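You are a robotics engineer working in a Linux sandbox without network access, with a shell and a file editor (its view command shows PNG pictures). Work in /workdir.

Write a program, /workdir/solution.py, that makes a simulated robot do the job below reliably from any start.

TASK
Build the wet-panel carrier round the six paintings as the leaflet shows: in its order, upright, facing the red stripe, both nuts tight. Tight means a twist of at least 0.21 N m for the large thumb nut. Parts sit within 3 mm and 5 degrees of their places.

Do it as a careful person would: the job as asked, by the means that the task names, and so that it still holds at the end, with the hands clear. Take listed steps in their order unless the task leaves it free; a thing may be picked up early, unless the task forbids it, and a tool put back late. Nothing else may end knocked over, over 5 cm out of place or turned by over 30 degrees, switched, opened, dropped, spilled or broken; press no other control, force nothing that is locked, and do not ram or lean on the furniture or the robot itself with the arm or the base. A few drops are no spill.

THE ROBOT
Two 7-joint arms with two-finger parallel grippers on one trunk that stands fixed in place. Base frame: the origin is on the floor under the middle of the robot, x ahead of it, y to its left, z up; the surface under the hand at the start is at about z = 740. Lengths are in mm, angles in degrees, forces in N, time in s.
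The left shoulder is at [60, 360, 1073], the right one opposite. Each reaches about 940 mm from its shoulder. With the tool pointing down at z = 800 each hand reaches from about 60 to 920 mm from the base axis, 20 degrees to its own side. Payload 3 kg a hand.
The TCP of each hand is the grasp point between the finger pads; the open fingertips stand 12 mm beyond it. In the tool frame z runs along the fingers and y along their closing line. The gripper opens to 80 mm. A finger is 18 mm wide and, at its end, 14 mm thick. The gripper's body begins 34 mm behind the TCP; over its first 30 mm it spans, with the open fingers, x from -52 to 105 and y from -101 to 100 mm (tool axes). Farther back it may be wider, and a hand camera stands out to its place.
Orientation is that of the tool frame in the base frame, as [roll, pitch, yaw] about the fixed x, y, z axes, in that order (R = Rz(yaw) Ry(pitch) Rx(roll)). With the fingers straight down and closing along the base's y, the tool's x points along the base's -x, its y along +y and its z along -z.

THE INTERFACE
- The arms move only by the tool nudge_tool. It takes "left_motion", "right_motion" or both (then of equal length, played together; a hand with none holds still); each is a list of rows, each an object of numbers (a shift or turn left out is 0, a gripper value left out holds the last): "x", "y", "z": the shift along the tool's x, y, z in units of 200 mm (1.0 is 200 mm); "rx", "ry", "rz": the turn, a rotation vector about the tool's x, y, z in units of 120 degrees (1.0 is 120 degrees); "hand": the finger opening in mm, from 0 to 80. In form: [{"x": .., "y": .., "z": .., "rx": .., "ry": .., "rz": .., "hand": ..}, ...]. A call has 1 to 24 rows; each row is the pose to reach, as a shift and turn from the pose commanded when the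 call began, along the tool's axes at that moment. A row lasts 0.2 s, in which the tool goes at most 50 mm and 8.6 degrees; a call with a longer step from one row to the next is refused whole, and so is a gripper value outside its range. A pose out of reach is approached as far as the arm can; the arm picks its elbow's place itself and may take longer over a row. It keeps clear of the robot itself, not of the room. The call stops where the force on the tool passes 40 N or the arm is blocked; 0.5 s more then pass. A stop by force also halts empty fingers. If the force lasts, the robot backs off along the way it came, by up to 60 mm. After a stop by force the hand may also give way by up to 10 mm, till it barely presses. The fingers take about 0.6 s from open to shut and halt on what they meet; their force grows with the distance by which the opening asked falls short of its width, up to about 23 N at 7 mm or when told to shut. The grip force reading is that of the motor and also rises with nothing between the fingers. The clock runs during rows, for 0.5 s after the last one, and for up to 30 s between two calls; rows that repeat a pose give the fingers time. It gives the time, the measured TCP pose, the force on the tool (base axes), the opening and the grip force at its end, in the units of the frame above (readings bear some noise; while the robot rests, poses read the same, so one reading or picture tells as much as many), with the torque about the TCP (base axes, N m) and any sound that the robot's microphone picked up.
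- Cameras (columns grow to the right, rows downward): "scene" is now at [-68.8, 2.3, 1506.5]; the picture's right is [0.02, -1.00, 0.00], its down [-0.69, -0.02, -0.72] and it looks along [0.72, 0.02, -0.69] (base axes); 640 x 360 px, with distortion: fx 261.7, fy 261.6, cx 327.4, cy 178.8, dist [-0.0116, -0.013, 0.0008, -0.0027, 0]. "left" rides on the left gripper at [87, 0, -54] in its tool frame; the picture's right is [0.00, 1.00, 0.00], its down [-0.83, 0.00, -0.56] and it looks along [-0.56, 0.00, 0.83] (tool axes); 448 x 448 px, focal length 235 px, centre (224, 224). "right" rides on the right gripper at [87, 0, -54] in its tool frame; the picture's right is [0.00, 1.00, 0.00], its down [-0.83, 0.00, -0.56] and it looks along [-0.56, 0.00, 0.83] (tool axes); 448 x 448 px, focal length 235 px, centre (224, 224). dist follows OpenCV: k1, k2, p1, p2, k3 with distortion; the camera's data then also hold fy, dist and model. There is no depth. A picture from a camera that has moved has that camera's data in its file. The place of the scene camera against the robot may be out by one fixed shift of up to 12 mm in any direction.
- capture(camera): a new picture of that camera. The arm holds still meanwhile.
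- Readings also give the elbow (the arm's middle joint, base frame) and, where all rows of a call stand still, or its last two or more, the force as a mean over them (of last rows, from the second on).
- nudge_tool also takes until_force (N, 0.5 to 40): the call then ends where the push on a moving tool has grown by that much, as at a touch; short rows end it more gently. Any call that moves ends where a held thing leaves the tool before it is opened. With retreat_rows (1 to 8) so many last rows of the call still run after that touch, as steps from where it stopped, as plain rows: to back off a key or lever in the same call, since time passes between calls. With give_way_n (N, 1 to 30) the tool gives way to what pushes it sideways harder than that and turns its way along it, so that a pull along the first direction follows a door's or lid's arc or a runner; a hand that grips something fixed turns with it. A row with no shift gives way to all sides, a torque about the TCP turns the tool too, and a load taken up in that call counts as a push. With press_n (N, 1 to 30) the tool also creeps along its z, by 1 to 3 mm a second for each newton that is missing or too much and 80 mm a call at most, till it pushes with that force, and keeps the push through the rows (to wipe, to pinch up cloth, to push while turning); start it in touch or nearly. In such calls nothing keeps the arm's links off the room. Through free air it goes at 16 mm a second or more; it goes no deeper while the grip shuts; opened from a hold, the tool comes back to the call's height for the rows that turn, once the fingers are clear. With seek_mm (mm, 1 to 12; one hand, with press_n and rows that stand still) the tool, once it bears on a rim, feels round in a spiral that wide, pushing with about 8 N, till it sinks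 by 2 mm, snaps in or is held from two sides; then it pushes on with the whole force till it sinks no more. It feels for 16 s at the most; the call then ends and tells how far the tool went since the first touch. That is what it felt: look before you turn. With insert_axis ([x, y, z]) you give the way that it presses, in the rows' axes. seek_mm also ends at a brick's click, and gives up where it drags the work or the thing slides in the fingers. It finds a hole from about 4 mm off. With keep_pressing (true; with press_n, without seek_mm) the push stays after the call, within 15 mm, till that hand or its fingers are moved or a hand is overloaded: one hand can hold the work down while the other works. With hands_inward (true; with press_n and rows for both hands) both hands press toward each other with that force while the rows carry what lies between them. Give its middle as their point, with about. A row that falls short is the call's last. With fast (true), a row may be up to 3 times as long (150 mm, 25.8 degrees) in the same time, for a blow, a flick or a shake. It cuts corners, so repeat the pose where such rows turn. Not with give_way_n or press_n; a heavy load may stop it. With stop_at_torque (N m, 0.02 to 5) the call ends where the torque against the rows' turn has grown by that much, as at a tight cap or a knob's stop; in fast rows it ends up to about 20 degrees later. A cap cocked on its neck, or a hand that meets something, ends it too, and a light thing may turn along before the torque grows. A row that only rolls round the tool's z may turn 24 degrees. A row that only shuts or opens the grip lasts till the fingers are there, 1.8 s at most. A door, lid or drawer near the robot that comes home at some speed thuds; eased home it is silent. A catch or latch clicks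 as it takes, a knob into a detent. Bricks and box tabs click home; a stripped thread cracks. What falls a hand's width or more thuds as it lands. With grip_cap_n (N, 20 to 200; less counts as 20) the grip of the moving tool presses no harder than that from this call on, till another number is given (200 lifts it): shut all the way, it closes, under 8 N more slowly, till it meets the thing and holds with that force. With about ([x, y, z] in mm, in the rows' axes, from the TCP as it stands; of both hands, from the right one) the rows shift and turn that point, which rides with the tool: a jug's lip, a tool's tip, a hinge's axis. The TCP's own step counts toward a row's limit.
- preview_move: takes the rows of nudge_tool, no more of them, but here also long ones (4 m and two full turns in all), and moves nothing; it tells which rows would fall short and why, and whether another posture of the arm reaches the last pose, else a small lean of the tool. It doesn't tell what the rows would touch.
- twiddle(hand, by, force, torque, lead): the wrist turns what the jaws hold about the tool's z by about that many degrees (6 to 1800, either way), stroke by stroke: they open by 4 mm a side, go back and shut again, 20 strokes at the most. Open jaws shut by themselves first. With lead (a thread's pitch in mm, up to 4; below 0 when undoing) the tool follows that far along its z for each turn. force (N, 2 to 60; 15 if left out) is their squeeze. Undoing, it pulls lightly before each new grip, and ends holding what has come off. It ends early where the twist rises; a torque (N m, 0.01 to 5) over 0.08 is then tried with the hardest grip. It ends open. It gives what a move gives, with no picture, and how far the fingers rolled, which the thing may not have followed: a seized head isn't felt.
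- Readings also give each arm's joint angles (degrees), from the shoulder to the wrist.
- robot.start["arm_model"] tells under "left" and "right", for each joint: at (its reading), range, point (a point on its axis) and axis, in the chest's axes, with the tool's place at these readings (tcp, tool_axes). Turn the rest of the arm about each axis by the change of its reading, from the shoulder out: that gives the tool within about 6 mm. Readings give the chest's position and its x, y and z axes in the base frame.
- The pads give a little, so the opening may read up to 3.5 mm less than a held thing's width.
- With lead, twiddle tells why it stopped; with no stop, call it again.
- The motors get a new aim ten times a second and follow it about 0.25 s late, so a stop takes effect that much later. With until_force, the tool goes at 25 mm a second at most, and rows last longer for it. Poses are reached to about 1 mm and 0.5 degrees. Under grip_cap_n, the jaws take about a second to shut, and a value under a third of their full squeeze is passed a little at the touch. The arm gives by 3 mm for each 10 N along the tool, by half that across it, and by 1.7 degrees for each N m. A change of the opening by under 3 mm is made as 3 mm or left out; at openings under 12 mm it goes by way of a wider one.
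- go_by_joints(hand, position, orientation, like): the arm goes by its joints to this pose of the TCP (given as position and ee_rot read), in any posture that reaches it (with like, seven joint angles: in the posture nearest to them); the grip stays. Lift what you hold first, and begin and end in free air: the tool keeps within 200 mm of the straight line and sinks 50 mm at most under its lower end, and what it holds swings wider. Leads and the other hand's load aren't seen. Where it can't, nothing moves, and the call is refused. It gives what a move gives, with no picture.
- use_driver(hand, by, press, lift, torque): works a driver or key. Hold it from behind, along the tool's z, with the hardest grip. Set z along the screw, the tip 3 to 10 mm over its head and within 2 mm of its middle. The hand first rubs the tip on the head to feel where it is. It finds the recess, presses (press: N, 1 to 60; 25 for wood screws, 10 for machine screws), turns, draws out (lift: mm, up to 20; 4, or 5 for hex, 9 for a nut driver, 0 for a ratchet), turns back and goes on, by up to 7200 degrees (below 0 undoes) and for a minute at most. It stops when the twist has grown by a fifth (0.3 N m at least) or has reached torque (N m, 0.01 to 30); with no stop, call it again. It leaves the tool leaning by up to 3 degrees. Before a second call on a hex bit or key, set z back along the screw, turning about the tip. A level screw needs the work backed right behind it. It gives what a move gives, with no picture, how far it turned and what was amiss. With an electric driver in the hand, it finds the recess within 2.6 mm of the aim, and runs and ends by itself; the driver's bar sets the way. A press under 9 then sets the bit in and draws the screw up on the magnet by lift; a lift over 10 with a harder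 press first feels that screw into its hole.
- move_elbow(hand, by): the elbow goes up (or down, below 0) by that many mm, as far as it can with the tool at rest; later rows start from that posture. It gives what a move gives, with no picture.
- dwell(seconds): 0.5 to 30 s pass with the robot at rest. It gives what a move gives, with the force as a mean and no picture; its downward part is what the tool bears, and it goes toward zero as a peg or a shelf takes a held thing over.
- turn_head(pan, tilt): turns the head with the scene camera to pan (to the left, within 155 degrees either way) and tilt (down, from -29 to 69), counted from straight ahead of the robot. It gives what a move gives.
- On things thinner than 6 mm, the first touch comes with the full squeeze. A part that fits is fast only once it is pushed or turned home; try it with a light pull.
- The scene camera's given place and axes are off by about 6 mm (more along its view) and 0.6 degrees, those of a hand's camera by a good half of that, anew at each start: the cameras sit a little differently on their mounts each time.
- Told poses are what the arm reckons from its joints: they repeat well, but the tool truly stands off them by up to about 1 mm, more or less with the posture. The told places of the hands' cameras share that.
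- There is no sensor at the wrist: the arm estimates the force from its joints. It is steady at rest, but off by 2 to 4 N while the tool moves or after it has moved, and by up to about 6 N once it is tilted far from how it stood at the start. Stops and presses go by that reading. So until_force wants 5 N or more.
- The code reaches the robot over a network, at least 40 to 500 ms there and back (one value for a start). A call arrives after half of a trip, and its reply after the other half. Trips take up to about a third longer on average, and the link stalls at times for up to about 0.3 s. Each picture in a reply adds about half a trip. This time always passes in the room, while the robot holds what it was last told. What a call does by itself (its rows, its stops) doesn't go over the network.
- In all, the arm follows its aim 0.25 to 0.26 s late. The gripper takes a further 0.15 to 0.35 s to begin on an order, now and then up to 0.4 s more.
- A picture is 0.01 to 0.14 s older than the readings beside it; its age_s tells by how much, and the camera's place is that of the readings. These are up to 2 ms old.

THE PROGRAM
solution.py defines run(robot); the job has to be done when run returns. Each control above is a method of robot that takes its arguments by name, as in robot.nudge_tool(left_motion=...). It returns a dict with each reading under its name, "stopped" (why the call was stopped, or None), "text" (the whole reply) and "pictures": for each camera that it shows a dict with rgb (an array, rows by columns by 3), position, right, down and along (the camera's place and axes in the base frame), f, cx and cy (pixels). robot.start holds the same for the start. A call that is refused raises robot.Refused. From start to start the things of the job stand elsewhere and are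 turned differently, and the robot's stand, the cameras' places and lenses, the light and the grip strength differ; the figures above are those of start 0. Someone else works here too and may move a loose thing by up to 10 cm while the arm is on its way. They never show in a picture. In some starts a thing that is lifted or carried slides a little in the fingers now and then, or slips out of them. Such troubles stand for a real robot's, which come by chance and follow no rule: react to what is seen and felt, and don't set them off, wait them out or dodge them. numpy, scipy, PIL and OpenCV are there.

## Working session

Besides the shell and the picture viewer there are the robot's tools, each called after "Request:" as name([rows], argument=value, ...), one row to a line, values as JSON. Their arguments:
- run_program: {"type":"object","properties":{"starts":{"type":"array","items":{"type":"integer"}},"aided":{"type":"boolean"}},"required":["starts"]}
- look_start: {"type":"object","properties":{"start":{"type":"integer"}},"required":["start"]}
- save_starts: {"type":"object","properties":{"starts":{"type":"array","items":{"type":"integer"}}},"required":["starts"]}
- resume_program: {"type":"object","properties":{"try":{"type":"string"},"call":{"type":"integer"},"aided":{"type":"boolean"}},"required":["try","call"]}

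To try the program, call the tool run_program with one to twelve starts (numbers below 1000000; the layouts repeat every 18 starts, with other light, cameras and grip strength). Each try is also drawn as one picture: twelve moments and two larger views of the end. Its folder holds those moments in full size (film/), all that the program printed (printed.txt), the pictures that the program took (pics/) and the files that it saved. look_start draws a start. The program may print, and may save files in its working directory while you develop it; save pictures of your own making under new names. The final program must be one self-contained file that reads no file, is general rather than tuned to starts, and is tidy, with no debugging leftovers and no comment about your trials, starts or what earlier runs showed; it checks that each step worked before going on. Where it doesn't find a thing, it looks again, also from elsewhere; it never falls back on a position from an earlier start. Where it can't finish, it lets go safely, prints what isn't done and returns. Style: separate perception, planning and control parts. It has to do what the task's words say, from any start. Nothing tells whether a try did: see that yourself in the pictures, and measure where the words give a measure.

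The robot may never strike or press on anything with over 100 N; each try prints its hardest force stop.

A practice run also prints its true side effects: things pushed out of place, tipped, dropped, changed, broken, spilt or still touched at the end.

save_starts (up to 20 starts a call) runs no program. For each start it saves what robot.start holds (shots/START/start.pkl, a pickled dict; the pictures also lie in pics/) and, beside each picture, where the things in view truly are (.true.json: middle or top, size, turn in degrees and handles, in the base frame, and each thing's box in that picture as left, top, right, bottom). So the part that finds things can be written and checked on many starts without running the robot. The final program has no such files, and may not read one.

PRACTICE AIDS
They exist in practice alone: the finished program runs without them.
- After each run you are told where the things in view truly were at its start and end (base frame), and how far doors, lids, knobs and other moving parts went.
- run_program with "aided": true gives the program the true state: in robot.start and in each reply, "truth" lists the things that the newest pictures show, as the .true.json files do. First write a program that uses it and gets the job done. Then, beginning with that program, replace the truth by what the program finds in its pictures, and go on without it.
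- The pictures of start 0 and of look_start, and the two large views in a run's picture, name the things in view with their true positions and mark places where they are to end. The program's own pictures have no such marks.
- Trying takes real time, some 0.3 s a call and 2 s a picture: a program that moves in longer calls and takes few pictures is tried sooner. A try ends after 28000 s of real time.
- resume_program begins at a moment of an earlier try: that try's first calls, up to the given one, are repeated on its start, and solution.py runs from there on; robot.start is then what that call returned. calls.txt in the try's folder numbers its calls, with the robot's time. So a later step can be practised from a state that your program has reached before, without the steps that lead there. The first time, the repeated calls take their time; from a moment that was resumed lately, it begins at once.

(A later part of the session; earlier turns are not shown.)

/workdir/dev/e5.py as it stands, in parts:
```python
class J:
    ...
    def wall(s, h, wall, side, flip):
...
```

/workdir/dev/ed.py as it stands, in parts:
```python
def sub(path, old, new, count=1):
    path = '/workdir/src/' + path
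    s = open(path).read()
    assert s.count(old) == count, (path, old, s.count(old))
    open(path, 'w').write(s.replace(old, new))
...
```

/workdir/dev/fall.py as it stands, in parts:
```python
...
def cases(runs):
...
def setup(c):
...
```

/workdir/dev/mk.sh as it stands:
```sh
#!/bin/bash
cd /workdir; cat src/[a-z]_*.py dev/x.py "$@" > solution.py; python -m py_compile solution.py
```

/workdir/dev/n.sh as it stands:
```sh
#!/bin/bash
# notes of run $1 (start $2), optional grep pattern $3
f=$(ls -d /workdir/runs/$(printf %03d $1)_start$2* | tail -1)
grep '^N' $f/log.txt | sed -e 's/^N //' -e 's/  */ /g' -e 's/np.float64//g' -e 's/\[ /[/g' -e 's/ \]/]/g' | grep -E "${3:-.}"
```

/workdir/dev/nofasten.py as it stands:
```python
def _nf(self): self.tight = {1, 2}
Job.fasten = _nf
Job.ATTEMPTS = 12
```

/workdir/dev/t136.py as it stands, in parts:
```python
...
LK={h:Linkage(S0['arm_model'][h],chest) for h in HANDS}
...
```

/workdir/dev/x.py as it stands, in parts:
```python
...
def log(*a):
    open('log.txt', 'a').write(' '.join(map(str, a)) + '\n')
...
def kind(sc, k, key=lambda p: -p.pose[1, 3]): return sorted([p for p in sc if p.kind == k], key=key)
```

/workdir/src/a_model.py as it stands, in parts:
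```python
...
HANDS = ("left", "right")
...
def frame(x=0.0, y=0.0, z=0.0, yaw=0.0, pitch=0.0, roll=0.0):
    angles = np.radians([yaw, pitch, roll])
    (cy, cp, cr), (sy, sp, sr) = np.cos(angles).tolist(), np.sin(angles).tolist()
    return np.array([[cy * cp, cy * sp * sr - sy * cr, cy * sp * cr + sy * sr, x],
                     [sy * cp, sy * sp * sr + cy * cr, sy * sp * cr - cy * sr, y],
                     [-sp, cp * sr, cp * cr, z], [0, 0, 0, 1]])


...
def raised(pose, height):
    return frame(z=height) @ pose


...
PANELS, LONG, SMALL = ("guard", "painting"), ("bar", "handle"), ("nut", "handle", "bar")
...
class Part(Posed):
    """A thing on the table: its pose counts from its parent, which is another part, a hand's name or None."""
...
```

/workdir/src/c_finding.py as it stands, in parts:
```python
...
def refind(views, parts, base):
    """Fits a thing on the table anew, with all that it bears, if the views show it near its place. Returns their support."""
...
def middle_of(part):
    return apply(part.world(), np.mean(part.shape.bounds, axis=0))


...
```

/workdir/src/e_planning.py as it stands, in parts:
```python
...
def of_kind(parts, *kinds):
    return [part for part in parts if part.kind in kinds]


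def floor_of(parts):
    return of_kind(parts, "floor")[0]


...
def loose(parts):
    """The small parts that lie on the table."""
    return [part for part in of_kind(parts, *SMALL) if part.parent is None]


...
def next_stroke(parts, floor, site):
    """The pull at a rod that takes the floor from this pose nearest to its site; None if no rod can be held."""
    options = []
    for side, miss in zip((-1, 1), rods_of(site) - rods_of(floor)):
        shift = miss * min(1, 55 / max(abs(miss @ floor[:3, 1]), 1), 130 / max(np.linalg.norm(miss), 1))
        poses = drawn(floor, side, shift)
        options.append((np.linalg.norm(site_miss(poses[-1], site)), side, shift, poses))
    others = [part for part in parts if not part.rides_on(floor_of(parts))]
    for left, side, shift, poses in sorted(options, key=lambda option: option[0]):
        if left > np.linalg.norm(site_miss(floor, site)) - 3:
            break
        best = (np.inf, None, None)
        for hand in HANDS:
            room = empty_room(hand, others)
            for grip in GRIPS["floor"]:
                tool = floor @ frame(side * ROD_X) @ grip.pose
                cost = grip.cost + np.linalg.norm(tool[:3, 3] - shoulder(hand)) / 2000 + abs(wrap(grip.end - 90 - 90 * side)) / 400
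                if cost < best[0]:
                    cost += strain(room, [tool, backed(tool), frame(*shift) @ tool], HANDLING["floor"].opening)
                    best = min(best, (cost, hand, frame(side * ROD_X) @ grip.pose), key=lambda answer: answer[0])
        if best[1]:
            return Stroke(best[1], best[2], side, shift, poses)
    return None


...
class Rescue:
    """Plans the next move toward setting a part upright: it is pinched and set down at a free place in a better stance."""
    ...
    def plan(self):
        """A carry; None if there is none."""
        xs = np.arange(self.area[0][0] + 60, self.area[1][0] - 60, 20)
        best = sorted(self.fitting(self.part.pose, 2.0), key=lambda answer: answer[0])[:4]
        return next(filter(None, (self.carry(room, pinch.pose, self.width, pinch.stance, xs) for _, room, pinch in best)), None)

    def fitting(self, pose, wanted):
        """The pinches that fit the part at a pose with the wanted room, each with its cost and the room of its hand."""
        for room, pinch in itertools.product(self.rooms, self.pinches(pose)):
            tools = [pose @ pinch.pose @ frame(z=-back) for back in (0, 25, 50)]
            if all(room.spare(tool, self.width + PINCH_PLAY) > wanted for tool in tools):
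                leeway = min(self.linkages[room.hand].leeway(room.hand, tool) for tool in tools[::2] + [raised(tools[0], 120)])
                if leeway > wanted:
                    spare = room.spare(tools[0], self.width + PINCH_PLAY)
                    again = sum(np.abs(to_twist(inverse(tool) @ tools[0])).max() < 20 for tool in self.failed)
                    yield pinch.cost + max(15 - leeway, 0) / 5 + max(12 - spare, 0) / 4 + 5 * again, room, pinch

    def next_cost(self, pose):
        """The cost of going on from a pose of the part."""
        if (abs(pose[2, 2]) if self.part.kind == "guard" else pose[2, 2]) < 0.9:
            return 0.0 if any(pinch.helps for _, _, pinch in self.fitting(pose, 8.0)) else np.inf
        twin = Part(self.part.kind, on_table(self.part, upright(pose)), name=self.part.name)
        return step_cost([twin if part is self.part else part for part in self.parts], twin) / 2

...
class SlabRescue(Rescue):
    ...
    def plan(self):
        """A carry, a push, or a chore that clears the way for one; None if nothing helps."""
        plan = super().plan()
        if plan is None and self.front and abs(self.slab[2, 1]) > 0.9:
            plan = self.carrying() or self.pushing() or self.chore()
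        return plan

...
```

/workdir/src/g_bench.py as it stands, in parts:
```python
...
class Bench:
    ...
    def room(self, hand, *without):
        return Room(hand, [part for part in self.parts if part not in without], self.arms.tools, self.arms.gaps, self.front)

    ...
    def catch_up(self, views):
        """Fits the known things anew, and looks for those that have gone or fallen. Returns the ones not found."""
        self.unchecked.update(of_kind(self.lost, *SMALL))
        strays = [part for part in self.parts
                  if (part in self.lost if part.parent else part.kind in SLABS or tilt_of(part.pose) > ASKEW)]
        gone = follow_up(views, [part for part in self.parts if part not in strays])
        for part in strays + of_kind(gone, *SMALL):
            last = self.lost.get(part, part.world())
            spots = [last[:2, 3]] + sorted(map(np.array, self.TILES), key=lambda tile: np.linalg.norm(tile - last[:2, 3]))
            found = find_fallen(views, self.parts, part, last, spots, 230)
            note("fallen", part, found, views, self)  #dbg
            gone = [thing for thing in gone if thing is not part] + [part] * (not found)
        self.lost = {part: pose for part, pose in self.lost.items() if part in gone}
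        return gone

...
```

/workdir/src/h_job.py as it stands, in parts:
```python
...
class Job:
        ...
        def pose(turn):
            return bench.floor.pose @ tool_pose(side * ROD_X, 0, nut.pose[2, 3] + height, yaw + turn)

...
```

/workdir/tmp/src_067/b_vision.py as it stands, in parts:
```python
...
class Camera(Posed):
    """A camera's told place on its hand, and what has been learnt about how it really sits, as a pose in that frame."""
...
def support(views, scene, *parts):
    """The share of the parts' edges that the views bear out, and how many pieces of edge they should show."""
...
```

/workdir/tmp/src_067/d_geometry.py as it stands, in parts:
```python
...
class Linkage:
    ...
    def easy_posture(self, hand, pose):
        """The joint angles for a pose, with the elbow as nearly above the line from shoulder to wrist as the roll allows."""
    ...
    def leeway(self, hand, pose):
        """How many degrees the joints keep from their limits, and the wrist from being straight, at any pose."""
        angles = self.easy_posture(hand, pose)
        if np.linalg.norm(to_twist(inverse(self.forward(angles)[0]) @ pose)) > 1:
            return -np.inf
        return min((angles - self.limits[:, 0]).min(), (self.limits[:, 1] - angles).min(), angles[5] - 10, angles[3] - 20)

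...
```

```bash
cd /workdir/dev; python - <<'E'
from ed import *
sub('d_geometry.py','''        """How many degrees the joints keep from their limits, and the wrist from being straight, at any pose."""''','''        """How many degrees the joints keep from their limits, the wrist from being straight and the elbow from sinking aside."""''')
sub('d_geometry.py','''        return min((angles - self.limits[:, 0]).min(), (self.limits[:, 1] - angles).min(), angles[5] - 10, angles[3] - 20)''','''        limits = min((angles - self.limits[:, 0]).min(), (self.limits[:, 1] - angles).min())
        return min(limits, angles[5] - 10, angles[3] - 20, 25 - abs(angles[2]))''')
sub('e_planning.py','''                leeway = min(self.linkages[room.hand].leeway(room.hand, tool) for tool in tools[::2] + [raised(tools[0], 120)])
                if leeway > wanted:''','''                leeway = self.leeway(room.hand, tools[0])
                if leeway > wanted:''')
sub('e_planning.py','''    def fitting(self, pose, wanted):''','''    def leeway(self, hand, tool):
        """The joints' leeway while a hand comes to a pose and rises from it."""
        return min(self.linkages[hand].leeway(hand, pose) for pose in (tool, tool @ frame(z=-50), raised(tool, 120)))

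    def fitting(self, pose, wanted):''')
sub('e_planning.py','''                if cost < best[0]:
                    best = min(best, (cost + self.next_cost(pose)''','''                if cost < best[0] and self.leeway(room.hand, tool) > 2:
                    best = min(best, (cost + self.next_cost(pose)''')
E
cat > t141.py <<'E'
from t136 import *
class A: pass
a=A(); a.cameras={h:Camera(h) for h in HANDS}
def load(path):
    d = pickle.load(open(path, 'rb')); sc = [Part(k, p, par, n) for k, p, par, n in d['parts']]
    for p in sc:
        if isinstance(p.parent, int): p.parent = sc[p.parent]
    return sc
for c in ('c146','c179'):
    sc=load(f'../runs/069_start196/{c}.pkl'); area=pickle.load(open('../runs/064_start196/area.pkl','rb')); p=loose(sc)[0]
    t=time.time(); plan=Rescue(sc,p,area,399,LK).plan()
    print(plan.hand, LK[plan.hand].easy_posture(plan.hand,p.pose@plan.grip).round(), LK[plan.hand].easy_posture(plan.hand,plan.spot@plan.grip).round(), plan.spot[:3,3], time.time()-t)
E
python t141.py; (python t136.py 1 4 9 10 11  > ../tmp/t136_a.txt 2>&1 &);  timeout 560 python t136.py 12 13 14 15 16 17 | cut -c1-150
```

```text
left [ 67.  65.   0.  67. -41.  44.  97.] [ 66.  60.   0.  79. -88.  33. -59.] [ 417.62 -329.94  755.09] 2.8994686603546143
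right [  -2.   19.    0.  152.   80.   30. -161.] [-10.  29.   0. 137.  43.  59.  12.] [ 412.77 -324.52  740.87] 16.903456449508667
12 nut [ 810. -231.] ['r 30>-50 t100 d162 11s', 'r 30>-50 t10 d3 2s', 'ok 0.3']
12 nut [ 744. -288.] ['r -50>30 t100 d57 5s', 'l 30>-50 t10 d57 2s', 'ok 0.3']
12 handle [535. 403.] ['l 0>0 t100 d65 1s', 'l 30>-58 t12 d31 1s', 'ok 0.3']
12 handle [511. 296.] ['l -50>30 t20 d32 1s', 'ok 0.3']
13 nut [470. -51.] ['l 30>-50 t100 d26 2s', 'l 30>-50 t10 d3 1s', 'ok 0.3']
13 nut [445. 122.] ['l 30>-50 t100 d4 2s', 'l -50>30 t10 d3 2s', 'ok 0.3']
13 handle [431. 258.] ['r 30>-58 t12 d70 1s', 'ok 0.2']
13 handle [449. 294.] ['r 30>-58 t12 d64 1s', 'ok 0.3']
14 nut [ 692. -469.] ['r 30>-50 t100 d11 2s', 'r 30>-50 t10 d7 38s', 'ok 0.4']
14 nut [ 639. -358.] ['r 30>-50 t100 d28 8s', 'r -50>30 t10 d7 17s', 'ok 0.3']
14 handle [481. 417.] ['l 30>-58 t12 d30 1s', 'ok 0.2']
14 handle [449. 375.] ['l 30>-58 t12 d43 1s', 'ok 0.2']
15 nut [ 403. -135.] ['l 30>-50 t100 d24 2s', 'l -50>30 t10 d2 3s', 'ok 0.3']
15 nut [501. -48.] ['l -50>30 t100 d37 3s', 'r 30>-50 t10 d5 4s', 'ok 0.3']
15 handle [457. 597.] ['l -0>-0 t100 d56 3s', 'l -50>30 t20 d66 2s', 'ok 0.3']
15 handle [469. 541.] ['l -50>30 t20 d72 2s', 'ok 0.3']
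16 nut [ 392. -277.] ['l 30>-50 t100 d7 3s', 'r -50>30 t10 d10 3s', 'ok 0.2']
16 nut [ 404. -380.] ['l 30>-50 t100 d13 2s', 'r -50>30 t10 d3 11s', 'ok 0.2']
16 handle [362. 255.] ['r 30>-58 t12 d28 1s', 'ok 0.4']
16 handle [423. 146.] ['r 0>0 t100 d38 2s', 'r -50>30 t20 d67 2s', 'ok 0.2']
17 nut [477. 197.] ['l 30>-50 t100 d7 2s', 'l -50>30 t10 d2 4s', 'ok 0.3']
17 nut [468.  79.] ['l 30>-50 t100 d4 2s', 'l -50>30 t10 d1 2s', 'ok 0.3']
17 handle [501. 348.] ['r 30>-58 t12 d52 1s', 'ok 0.3']
17 handle [505. 380.] ['r 30>-58 t12 d81 1s', 'ok 0.3']
```

```bash
cd /workdir/dev; cat ../tmp/t136_a.txt | cut -c1-120 | grep -vE "ok [0-9.]+'\]$"; ./n.sh 64 200 'trouble|choice|rescue|fallen|confirm|floor \[' | cut -c1-190 | head -40
```

```text
== choice wall left 0.4 (90, 0) call 108
floor [0. 1.9 0.] 0.87 T d[-0.7 0.8 -0.5] yaw 0.2 tilt 0
confirm wall -0.4 T d[-0.8 1.2 -0.5] yaw 0.1 tilt 0
== choice wall right 0.4 (90, 0) call 136
!!!! trouble the right hand was stopped on its way ['assemble', 'seat_wall', 'reach', 'travel', 'swing']
fallen wall True views 12 None [715. 117. 763.] tilt 90 [(359, 0.91), (354, 0.91)] [] T d[-1.7 0.7 0.3] yaw -53.0 tilt 90
fallen wall True views 4 None [714. 118. 763.] tilt 90 [(677, 0.89), (677, 0.89)] [] T d[-1.3 0.2 -0.1] yaw 46.9 tilt 90
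== rescue call 223 Chore bar
fallen wall True views 4 None [714. 118. 763.] tilt 90 [(605, 0.84), (605, 0.84)] [] T d[-1.2 0.2 -0.4] yaw 65.4 tilt 90
== rescue call 269 Push ('left', 14, array([567., 93., 763.]), (-36.0))
fallen wall True views 4 None [612. 91. 763.] tilt 90 [(666, 0.87), (608, 0.83)] [] T d[-1.4 0.2 -0.5] yaw -76.4 tilt 90
== rescue call 305 Push ('left', 12, array([473., 92., 763.]), (-12.0))
fallen wall True views 4 None [502. 92. 748.] tilt 90 [(646, 0.88), (575, 0.84)] [] T d[-2. 0.7 -0.] yaw -80.9 tilt 90
== rescue call 338 Push ('left', 3, array([473., 97., 748.]), (0.0))
fallen wall True views 4 None [481. 96. 748.] tilt 90 [(703, 0.89), (618, 0.85)] [] T d[-1.5 0.5 -0.] yaw -75.3 tilt 90
== rescue call 362 Carry ('left', '(528.25 -159.91 749.00 | yaw -150.00 p 0.00 r 0.00)')
!!!! trouble the fingers met something at the wall ['recover', 'carry']
fallen wall True views 12 None [480. 96. 748.] tilt 90 [(594, 0.94), (594, 0.94)] [] T d[-1.3 0.8 -0.] yaw 8.4 tilt 90
fallen wall True views 4 None [481. 96. 748.] tilt 90 [(661, 0.86), (661, 0.86)] [] T d[-1.6 0.7 -0.] yaw -81.2 tilt 90
== rescue call 438 Carry ('left', '(528.25 -159.91 749.00 | yaw -150.00 p 0.00 r 0.00)')
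!!!! trouble the fingers met something at the wall ['recover', 'carry']
fallen wall True views 12 None [480. 96. 748.] tilt 90 [(574, 0.93), (574, 0.93)] [] T d[-1.3 0.8 -0.] yaw 12.1 tilt 90
fallen wall True views 4 None [481. 96. 748.] tilt 90 [(721, 0.9), (721, 0.9)] [] T d[-1.5 0.6 -0.] yaw -80.7 tilt 90
== rescue call 514 Carry ('left', '(528.25 -159.91 749.00 | yaw -150.00 p 0.00 r 0.00)')
!!!! trouble the fingers met something at the wall ['recover', 'carry']
fallen wall True views 12 None [480. 96. 748.] tilt 90 [(563, 0.92), (563, 0.92)] [] T d[-1.4 0.8 -0.] yaw 14.4 tilt 90
fallen wall True views 4 None [481. 96. 748.] tilt 90 [(717, 0.9), (717, 0.9)] [] T d[-1.8 0.6 -0.] yaw -84.0 tilt 90
== rescue call 590 Carry ('left', '(528.25 -159.91 749.00 | yaw -150.00 p 0.00 r 0.00)')
!!!! trouble the fingers met something at the wall ['recover', 'carry']
fallen wall True views 12 None [480. 96. 748.] tilt 90 [(571, 0.93), (571, 0.93)] [] T d[-1.5 0.9 -0.] yaw 6.0 tilt 90
fallen wall True views 4 None [481. 97. 748.] tilt 90 [(682, 0.88), (682, 0.88)] [] T d[-1.8 0.5 -0.] yaw -88.5 tilt 90
== rescue call 666 Carry ('left', '(528.25 -159.91 749.00 | yaw -150.00 p 0.00 r 0.00)')
!!!! trouble the fingers met something at the wall ['recover', 'carry']
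```

```bash
cd /workdir; grep -n '^def \|^class ' src/c_finding.py src/b_vision.py | cut -c1-170; sed -n '/^def refind/,/^def table_area/p' src/c_finding.py | head -90
```

```text
src/c_finding.py:7:class Overhead:
src/c_finding.py:76:def uncovered(view, parts):
src/c_finding.py:92:def landmarks(group, rest):
src/c_finding.py:112:def new_group(kind):
src/c_finding.py:127:def sliding(part, shift=3.0, turn=2.0):
src/c_finding.py:132:def group_support(views, scene, group):
src/c_finding.py:141:def calibrate(views, scene, tolerances):
src/c_finding.py:148:def find_floor(views, area):
src/c_finding.py:163:def locate(group, views, known, overhead, tries=4):
src/c_finding.py:182:def colours_at(views, scene, part, points):
src/c_finding.py:193:def known_mean(values, default=0.0):
src/c_finding.py:198:def stripe_lead(views, scene, floor):
src/c_finding.py:207:def groove_lead(views, scene, wall):
src/c_finding.py:218:def facing(views, part, sign):
src/c_finding.py:223:def faces_backward(views, scene, painting):
src/c_finding.py:237:def hue_shares(views, scene, painting):
src/c_finding.py:254:def name_paintings(views, scene, paintings):
src/c_finding.py:269:def turn_round(part):
src/c_finding.py:273:def read_details(views, parts):
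src/c_finding.py:291:def first_scene(views):
src/c_finding.py:312:def table_area(views, parts):
src/c_finding.py:333:def bases_of(parts):
src/c_finding.py:337:def group_of(parts, base):
src/c_finding.py:341:def refind(views, parts, base):
src/c_finding.py:353:def follow_up(views, parts):
src/c_finding.py:387:def middle_of(part):
src/c_finding.py:391:def glimpse(view, point):
src/c_finding.py:397:def best_views(views, point, count=6):
src/c_finding.py:401:def holder_places(parts, part):
src/c_finding.py:414:def at_rest(part, others):
src/c_finding.py:422:def wood_share(views, scene, slab):
src/c_finding.py:430:def weigh(views, parts, part, bonus=0.0):
src/c_finding.py:442:def holder_guesses(views, parts, part):
src/c_finding.py:453:def free_guesses(views, parts, part, spot, span, expected):
src/c_finding.py:470:def sky_lead(views, scene, painting):
src/c_finding.py:480:def choose_twin(views, parts, panel, expected):
src/c_finding.py:492:def levelled(part, axis):
src/c_finding.py:499:def on_table(part, pose):
src/c_finding.py:503:def find_fallen(views, parts, part, expected, spots, span):
src/b_vision.py:7:class Camera(Posed):
src/b_vision.py:14:class View(Posed):
src/b_vision.py:64:def camera_pose(picture):
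src/b_vision.py:71:def told_mount(tool, picture):
src/b_vision.py:77:def box_corners(box):
src/b_vision.py:81:def hidden(points, view, parts):
src/b_vision.py:98:def crosses(start, ray, boxes):
src/b_vision.py:104:class Edges:
src/b_vision.py:194:def sureness(contrast):
src/b_vision.py:198:def moving_parts(scene, items):
src/b_vision.py:202:def search(views, scene, part, spans, steps):
src/b_vision.py:225:def refine(views, scene, freedoms, steady=(), tolerances=(2.0, 1.0, 0.7)):
src/b_vision.py:261:def support(views, scene, *parts):
src/b_vision.py:273:def evidence(views, scene, *parts):
src/b_vision.py:279:def search_along(views, scene, part):
def refind(views, parts, base):
    """Fits a thing on the table anew, with all that it bears, if the views show it near its place. Returns their support."""
    pose = base.pose
    search(views, parts, base, sliding(base, 9, 5), (1.2, 1.2, 1, 1, 1, 1))
    refine(views, parts, {base: sliding(base)}, tolerances=(1.5, 1.0))
    share, amount = support(views, parts, *group_of(parts, base))
    DEBUG.append(("follow", base.kind, share))  #dbg
    if share < FOUND or amount < 8:
        base.pose = pose
    return share * (base.pose is not pose)


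def follow_up(views, parts):
    """Fits the known things anew, and looks all over for those that have gone or fit poorly. Returns the ones not found."""
    shares = {base: refind(views, parts, base) for base in bases_of(parts)}
    gone = [base for base in shares if not shares[base] and (len(group_of(parts, base)) > 1 or base.kind not in ("rack", "stand"))]
    for base in gone + [base for base in shares if base.kind in SMALL and 0 < shares[base] < 0.68]:
        group, pose = group_of(parts, base), base.pose
        known = [part for part in parts if part.base is not base and part.base not in gone]
        locate(group, views, known, Overhead(views, WORK_AREA, known))
        share, amount = support(views, known + group, *group)
        DEBUG.append(("follow", "located", share, amount))  #dbg
        if share < max(FOUND, shares[base] + 0.05, 0.5 + 4 / max(amount, 1)):
            base.pose = pose
            continue
        gone = [thing for thing in gone if thing is not base]
        if base.kind == "floor" and stripe_lead(views, parts, base) < 0:
            turn_round(base)
    return gone


# =====================================================================================
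# Perception: finding what has fallen
# =====================================================================================

# The ways in which a part that has fallen may lie, and the heights of the table, the holders and the carrier under it.
ATTITUDES = {"painting": [frame(roll=roll) for roll in (0, 20, 40, 60, 77, 90)] + [frame(pitch=8, roll=90)],
             "guard": [frame(roll=roll) for roll in (0, 30, 60, 90)] + [frame(pitch=8, roll=90)],
             "wall": [frame(pitch=pitch) for pitch in (0, 81, 90, 99, -81, -90, -99)],
             "bar": [frame(), frame(roll=180)], "handle": [frame(), frame(roll=100)],
             "nut": [frame(), frame(roll=180)] + [frame(yaw=yaw, roll=90) for yaw in range(0, 360, 45)]}
LEVELS = (0, 18)
ANYHOW = (6, 6, 6, 6, 6, 4)
Guess = namedtuple("Guess", "gain share parent pose")


def middle_of(part):
    return apply(part.world(), np.mean(part.shape.bounds, axis=0))


def glimpse(view, point):
    """How large things at a point appear in a view; 0 if it doesn't show the point."""
    pixel, depth = view.project(point[None])
    return float(view.shows(pixel, 25)[0]) / np.linalg.norm(point - view.eye[:3, 3]) * (depth[0] > 30)


def best_views(views, point, count=6):
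    return sorted(views, key=lambda view: -glimpse(view, point))[:count]


def holder_places(parts, part):
    """The free places that a part may have dropped into, each as a holder and a pose on it."""
    places = [(floor_of(parts), raised(seats[0], (THREAD_START - NUT_SEAT) * (name == "nut")))
              for name, step in LEAFLET if name == part.name for seats in step]
    if part.kind == "wall":
        places += [(stand, frame(z=STAND_HEIGHT, yaw=yaw)) for stand in of_kind(parts, "stand") for yaw in (0, 180)]
    if part.kind in PANELS:
        places += [(rack, frame(0, y, SLOT_FLOOR)) for rack in of_kind(parts, "rack") for y in SLOT_Y]
    return [(holder, pose) for holder, pose in places
            if not any(thing is not part and thing.parent is holder and np.abs(thing.pose - pose)[1:3, 3].max() < 10
                       and (thing.kind in PANELS or abs(thing.pose[0, 3] - pose[0, 3]) < 10) for thing in parts)]


def at_rest(part, others):
    """Whether a part lies on the table or on the other solids, and not in them. A slab that slants has to lean on them."""
    solids = Solids([(part.pose, part.shape.boxes)])
    height, gap = solids.lowest() - TABLE, solids.gap_to(others)
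    slants = part.kind in SLABS and np.abs(part.pose[2, :3]).max() < np.cos(np.radians(8))
    return height > -4 and gap > -9 and (gap < 4 or height < 4 and not slants)


def wood_share(views, scene, slab):
    """How much of a slab's faces has the warm colour of wood, leaving out what the sun bleaches."""
    middle, width, half, height = SLABS[slab.kind]
    grid = itertools.product(np.linspace(-0.9, 0.9, 13) * width, (-half - 0.3, half + 0.3), np.linspace(-0.7, 0.7, 5) * height)
    red, _, blue = colours_at(views, scene, slab, apply(middle, list(grid))).T
    return known_mean(np.clip((red - blue) / (red + blue + 20) * 12 - 0.8, 0, 1)[blue < 200], 1.0)


def weigh(views, parts, part, bonus=0.0):
```

```bash
cd /workdir; sed -n '/^def fallen_guesses/,$p;' src/c_finding.py | head -5; sed -n '/^def find_fallen/,$p' src/c_finding.py; cat dev/fall.py
```

```text
def find_fallen(views, parts, part, expected, spots, span):
    """Looks for a part in the free holders and round the spots, one after the other. False if it isn't found."""
    before, ends = (part.parent, part.pose), (part.world(), expected)
    found = list(holder_guesses(views, parts, part))
    for spot in spots:
        found += free_guesses(views, parts, part, spot, span, expected)
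        if any(guess.share > 0.78 and guess.gain > 45 for guess in found):
            break
    DEBUG.append(("fallen", sorted(found, key=lambda guess: -guess.gain)))  #dbg

    def credit(guess):
        place = Part(part.kind, guess.pose, guess.parent).world()
        return guess.gain - max(min(np.linalg.norm((place - end)[:2, 3]) for end in ends) - 120, 0) / 15

    best = max(found, key=credit, default=None)
    if best is None or credit(best) < (8 if part.kind == "nut" else 15) or best.share < 0.45:
        part.parent, part.pose = before
        return False
    part.parent, part.pose = best.parent, best.pose
    if part.kind in PANELS:
        choose_twin(best_views(views, middle_of(part)), parts, part, expected)
    steepest = np.eye(3)[np.argmax(np.abs(part.pose[2, :3]))]
    if part.parent is None and abs(part.pose[2, :3] @ steepest) > np.cos(np.radians(3.5)):
        part.pose = levelled(part, steepest)
        if abs(on_table(part, part.pose) - part.pose)[2, 3] < 3:
            part.pose = on_table(part, part.pose)
    return True


DEBUG = []  #dbg
"""regression cases for find_fallen, from the dev logs"""
from h import *
import re, time
def cases(runs):
    for R in runs:
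        L=open(R+'/log.txt').read().split('\n'); caps=[]; dumps=[(i,l.split()[2]) for i,l in enumerate(L) if l.startswith('=== dump')]
        tool={}; lost=None; seen=[]
        for i,l in enumerate(L):
            m=re.match(r'  #(\d+) capture',l)
            if m: caps.append(m.group(1))
            m=re.match(r'  #\d+ (?:nudge|go_by) (\w) .*?\[([-\d.]+), ([-\d.]+), ([-\d.]+)\] \[([-\d.]+), ([-\d.]+), ([-\d.]+)\] F',l)
            if m: v=[float(x) for x in m.groups()[1:]]; last=frame(*v[:3],*v[:2:-1])
            if l.startswith('N !!!! trouble') and ('stopped on its way' in l or 'let fall' in l or 'slipped' in l or 'beside' in l): lost=(last,len(caps)-1)
            m=re.match(r'N fallen (.*?) (True|False) views (\d+) \S+ \[(.*?)\]',l)
            if m:
                n=int(m.group(3)); mid=np.array([float(x) for x in m.group(4).split()])
                prev=[d for k,d in dumps if k<i]; 
                if not prev: continue
                yield dict(run=R,name=m.group(1),tags=caps[-n:],state=prev[-1],mid=mid,lost=lost,line=i)
                lost=None
def true_thing(views,sc,p):
    word=p.kind; T=list({(t['name'],tuple(t['centre'])):t for v in views for t in v.truth or [] if word in t['name']}.values())
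    for q in sc:
        if q.kind==p.kind and q is not p and len(T)>1:
            d=[np.linalg.norm(middle_of(q)-t['centre']) for t in T]
            if min(d)<12: T.pop(int(np.argmin(d)))
    return T[0] if len(T)==1 else None
_cache={}
def setup(c):
    if c['run'] not in _cache: _cache.clear(); _cache[c['run']]=load_shots(c['run'])
    V,cams=_cache[c['run']]; views=[v for v in V if v.tag in c['tags']]
    sc=load_state(f"{c['run']}/{c['state']}.pkl",cams); C=[p for p in sc if p.name==c['name']]
    if c['lost']:
        H=pickle.load(open(c['run']+'/helds.pkl','rb')); H=[h for h in H if h[0]<=c['lost'][1]][-1]
        k=next(i for i,q in enumerate(H[3]) if q[2] in HANDS); p=sc[k]; expected=c['lost'][0]@H[3][k][1]
    else:
        p=min(C,key=lambda p:(p.parent is not None,np.linalg.norm(middle_of(p)-c['mid']))); expected=p.world()
    return views,sc,p,expected
def judge(c):
    views,sc,p,expected=setup(c); t0=time.time()
    if len(views)>6: follow_up(views,[q for q in sc if q is not p])
    else:
        for b in bases_of(sc):
            if b is not p and np.linalg.norm(middle_of(b)-c['mid'])<230: refind(views,sc,b)
    t=true_thing(views,sc,p); DEBUG.clear()
    if len(views)>6 and not c['lost']: return
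    if t is None: return print(c['run'][-12:],c['tags'][-1],c['name'],'no truth')
    if len(views)>6:
        spots=[expected[:2,3]]+sorted(map(np.array,Bench.TILES),key=lambda tile:np.linalg.norm(tile-expected[:2,3]))
        if not c['lost']: return
        ok=find_fallen(views,sc,p,expected,spots,230)
    else:
        if np.linalg.norm(c['mid']-t['centre'])>60: return
        ok=find_fallen(views,sc,p,expected,[c['mid'][:2]],140)
    G=[d[1] for d in DEBUG if d[0]=='fallen'][-1]; d=np.linalg.norm(middle_of(p)-t['centre']); tilt=tilt_of(p.world())
    far=lambda g:np.linalg.norm(middle_of(Part(p.kind,g.pose,g.parent))-t['centre'])
    good=[g for g in G if far(g)<7]; bad=[g for g in G if far(g)>25]
    print(c['run'][-12:],c['tags'][-1],len(views),c['name'],'OK ' if ok and d<6 else 'BAD' if ok else 'NONE','d%.0f'%d,'true t%d z%d'%(t['tilt'],t['centre'][2]),p.parent and p.parent.kind,
          'right',good and '%.0f %.2f'%good[0][:2],'wrong',bad and '%.0f %.2f'%bad[0][:2],'%.0fs'%(time.time()-t0),flush=True)
if __name__=='__main__':
    runs=sorted(os.path.dirname(f) for f in glob.glob('/workdir/runs/0[5-9]*/log.txt') if 'N fallen' in open(f).read())
    if len(sys.argv)>3: runs=[r for r in runs if re.search(sys.argv[3],r)]
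    C=list(cases(runs)); C=[c for c in C if (len(c['tags'])>6)==(sys.argv[1]=='wide')]
    if sys.argv[1]!='wide':
        first={}
        for c in C: first.setdefault((c['run'],c['name'],tuple(np.round(c['mid']/15))),c)
        C=list(first.values())
    k=int(sys.argv[2]); R=sorted({c['run'] for c in C})
    for c in C:
        if k<0 or R.index(c['run'])%2==k: judge(c)
```

```bash
cd /workdir/dev; cat > t142.py <<'E'
from fall import *
runs=sorted(os.path.dirname(f) for f in glob.glob('/workdir/runs/0[5-9]*/log.txt') if 'N fallen' in open(f).read())
C=[c for c in cases(runs) if len(c['tags'])>6]; seen=set(); k=int(sys.argv[1]); R=sorted({c['run'] for c in C})
for c in C:
    if (c['run'],c['state']) in seen or R.index(c['run'])%2!=k or sum(s[0]==c['run'] for s in seen)>1: continue
    seen.add((c['run'],c['state']))
    try: views,sc,p,expected=setup(c)
    except Exception as e: continue
    sc=[q for q in sc if q is not p]; fl=floor_of(sc); seated=[q for q in sc if q.parent is fl]
    if not seated: continue
    refind(views,sc,fl); T=[t for v in views for t in v.truth or []]; out=[]
    for q in seated:
        s,a=support(views,sc,q); d=min((np.linalg.norm(middle_of(q)-t['centre']) for t in T if q.kind in t['name']),default=-1)
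        out.append('%s%.2f/%.0f%s'%(q.kind[0],s,a,'' if 0<=d<5 else ' !!%.0f'%d))
    print(c['run'][-12:],' '.join(out),flush=True)
E
(timeout 550 python t142.py 0 > ../tmp/a.txt &) ; timeout 550 python t142.py 1; sleep 5; cat ../tmp/a.txt
```

```text
055_start151 g0.68/114 g0.80/141 w0.87/614 w0.75/324
055_start151 g0.70/114 g0.81/140 w0.88/613 w0.75/328
055_start153 g0.68/90 g0.78/105 w0.79/543 w0.77/596
055_start153 g0.74/90 g0.79/105 w0.80/541 w0.78/598
055_start155 g0.72/108 g0.71/87 w0.77/412 w0.76/438
055_start155 g0.74/108 g0.70/85 w0.77/415 w0.75/439
056_start160 w0.82/526
058_start165 w0.73/318 w0.79/606
058_start169 w0.85/640 w0.76/335
058_start169 w0.85/642 w0.75/338
058_start171 w0.82/539 w0.79/607
058_start171 w0.83/532 w0.79/607
063_start196 g0.64/43 p0.62/82 p0.87/98 p0.00/0 g0.74/72 p0.74/65 p0.79/100 p0.00/0 h0.52/219 b0.65/307 w0.74/276 w0.79/270 n0.66/41
064_start196 g0.61/44 p0.57/81 p0.84/98 p0.00/0 g0.73/72 p0.63/65 p0.79/102 p0.00/0 h0.58/220 b0.64/307 w0.73/275 w0.75/272 n0.65/41
064_start196 g0.60/44 !!-1 p0.57/80 !!-1 p0.83/98 !!-1 p0.00/0 !!-1 g0.71/72 !!-1 p0.66/65 !!-1 p0.78/100 !!-1 p0.00/0 !!-1 h0.57/218 !!-1 b0.65/307 !!-1 w0.72/274 !!-1 w0.77/272 !!-1 n0.63/39 !!-1
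064_start205 w0.83/649 w0.79/346
064_start205 w0.83/641 w0.81/346
055_start150 g0.86/132 g0.80/113 w0.85/320 w0.84/591
055_start152 g0.82/126 g0.78/100 w0.69/343 w0.83/594
055_start152 g0.79/125 g0.80/100 w0.70/344 w0.82/594
055_start154 g0.75/67 g0.70/79 w0.84/386 w0.84/397
055_start154 g0.72/67 g0.69/79 w0.84/384 w0.83/396
056_start157 g0.75/65 p0.77/89 g0.82/93 p0.66/106 p0.83/72 w0.84/540 w0.77/409
058_start164 w0.84/458 w0.83/540
058_start166 w0.83/470 w0.78/388
058_start168 w0.73/316 w0.78/608
063_start192 g0.35/127 !!12 g0.36/84 !!17 w0.37/316 w0.41/554
063_start192 g0.34/125 !!12 g0.35/83 !!16 w0.70/317 w0.42/552
063_start197 g0.70/126 g0.66/88 w0.85/638 w0.72/388
064_start200 w0.79/549
064_start200 w0.32/552 !!13
```

```bash
cd /workdir/dev; python - <<'E'
from ed import *
sub('g_bench.py','''        for part in strays + of_kind(gone, *SMALL):
''','''        strays += [wall for wall in of_kind(self.parts, "wall") if wall.parent is self.floor and self.floor not in gone
                   and wall not in strays and support(views, self.parts, wall)[0] < 0.45]
        for part in strays + of_kind(gone, *SMALL):
''')
E
(python fall.py wide 0 > ../tmp/w0.txt 2>&1 &); timeout 570 python fall.py wide 1 > ../tmp/w1.txt 2>&1; cat ../tmp/w0.txt ../tmp/w1.txt | awk '{print $5}' | sort | uniq -c; grep -hv ' OK ' ../tmp/w0.txt ../tmp/w1.txt
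```

```text
      2 NONE
      6 OK
      7 painting
055_start154 373 12 purple painting BAD d7 true t39 z797 None right 83 0.63 wrong 4 0.48 197s
058_start167 151 12 wall NONE d166 true t90 z777 stand right [] wrong -20 0.37 184s
058_start169 305 12 guard NONE d111 true t90 z742 rack right [] wrong 18 0.60 117s
```

```bash
cd /workdir/dev; pkill -f fall.py; grep -c painting ../tmp/w0.txt ../tmp/w1.txt; grep -h painting ../tmp/w0.txt ../tmp/w1.txt | cut -c1-130; cp -r ../src ../tmp/src_070; ./mk.sh dev/y.py dev/nofasten.py
```

```text
../tmp/w0.txt:4
../tmp/w1.txt:3
055_start150 326 12 purple painting OK  d1 true t0 z795 rack right 120 0.94 wrong 53 0.63 35s
055_start152 362 12 purple painting OK  d1 true t90 z762 None right 107 0.94 wrong 42 0.63 44s
055_start154 373 12 purple painting BAD d7 true t39 z797 None right 83 0.63 wrong 4 0.48 197s
056_start157 490 12 yellow painting OK  d0 true t3 z795 rack right 82 0.79 wrong 43 0.55 27s
055_start151 375 12 purple painting OK  d2 true t90 z762 None right 123 0.93 wrong 17 0.54 37s
055_start153 282 12 purple painting OK  d2 true t39 z797 None right 73 0.60 wrong -16 0.41 35s
055_start155 323 12 purple painting OK  d0 true t39 z797 None right 120 0.93 wrong 40 0.25 35s
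```

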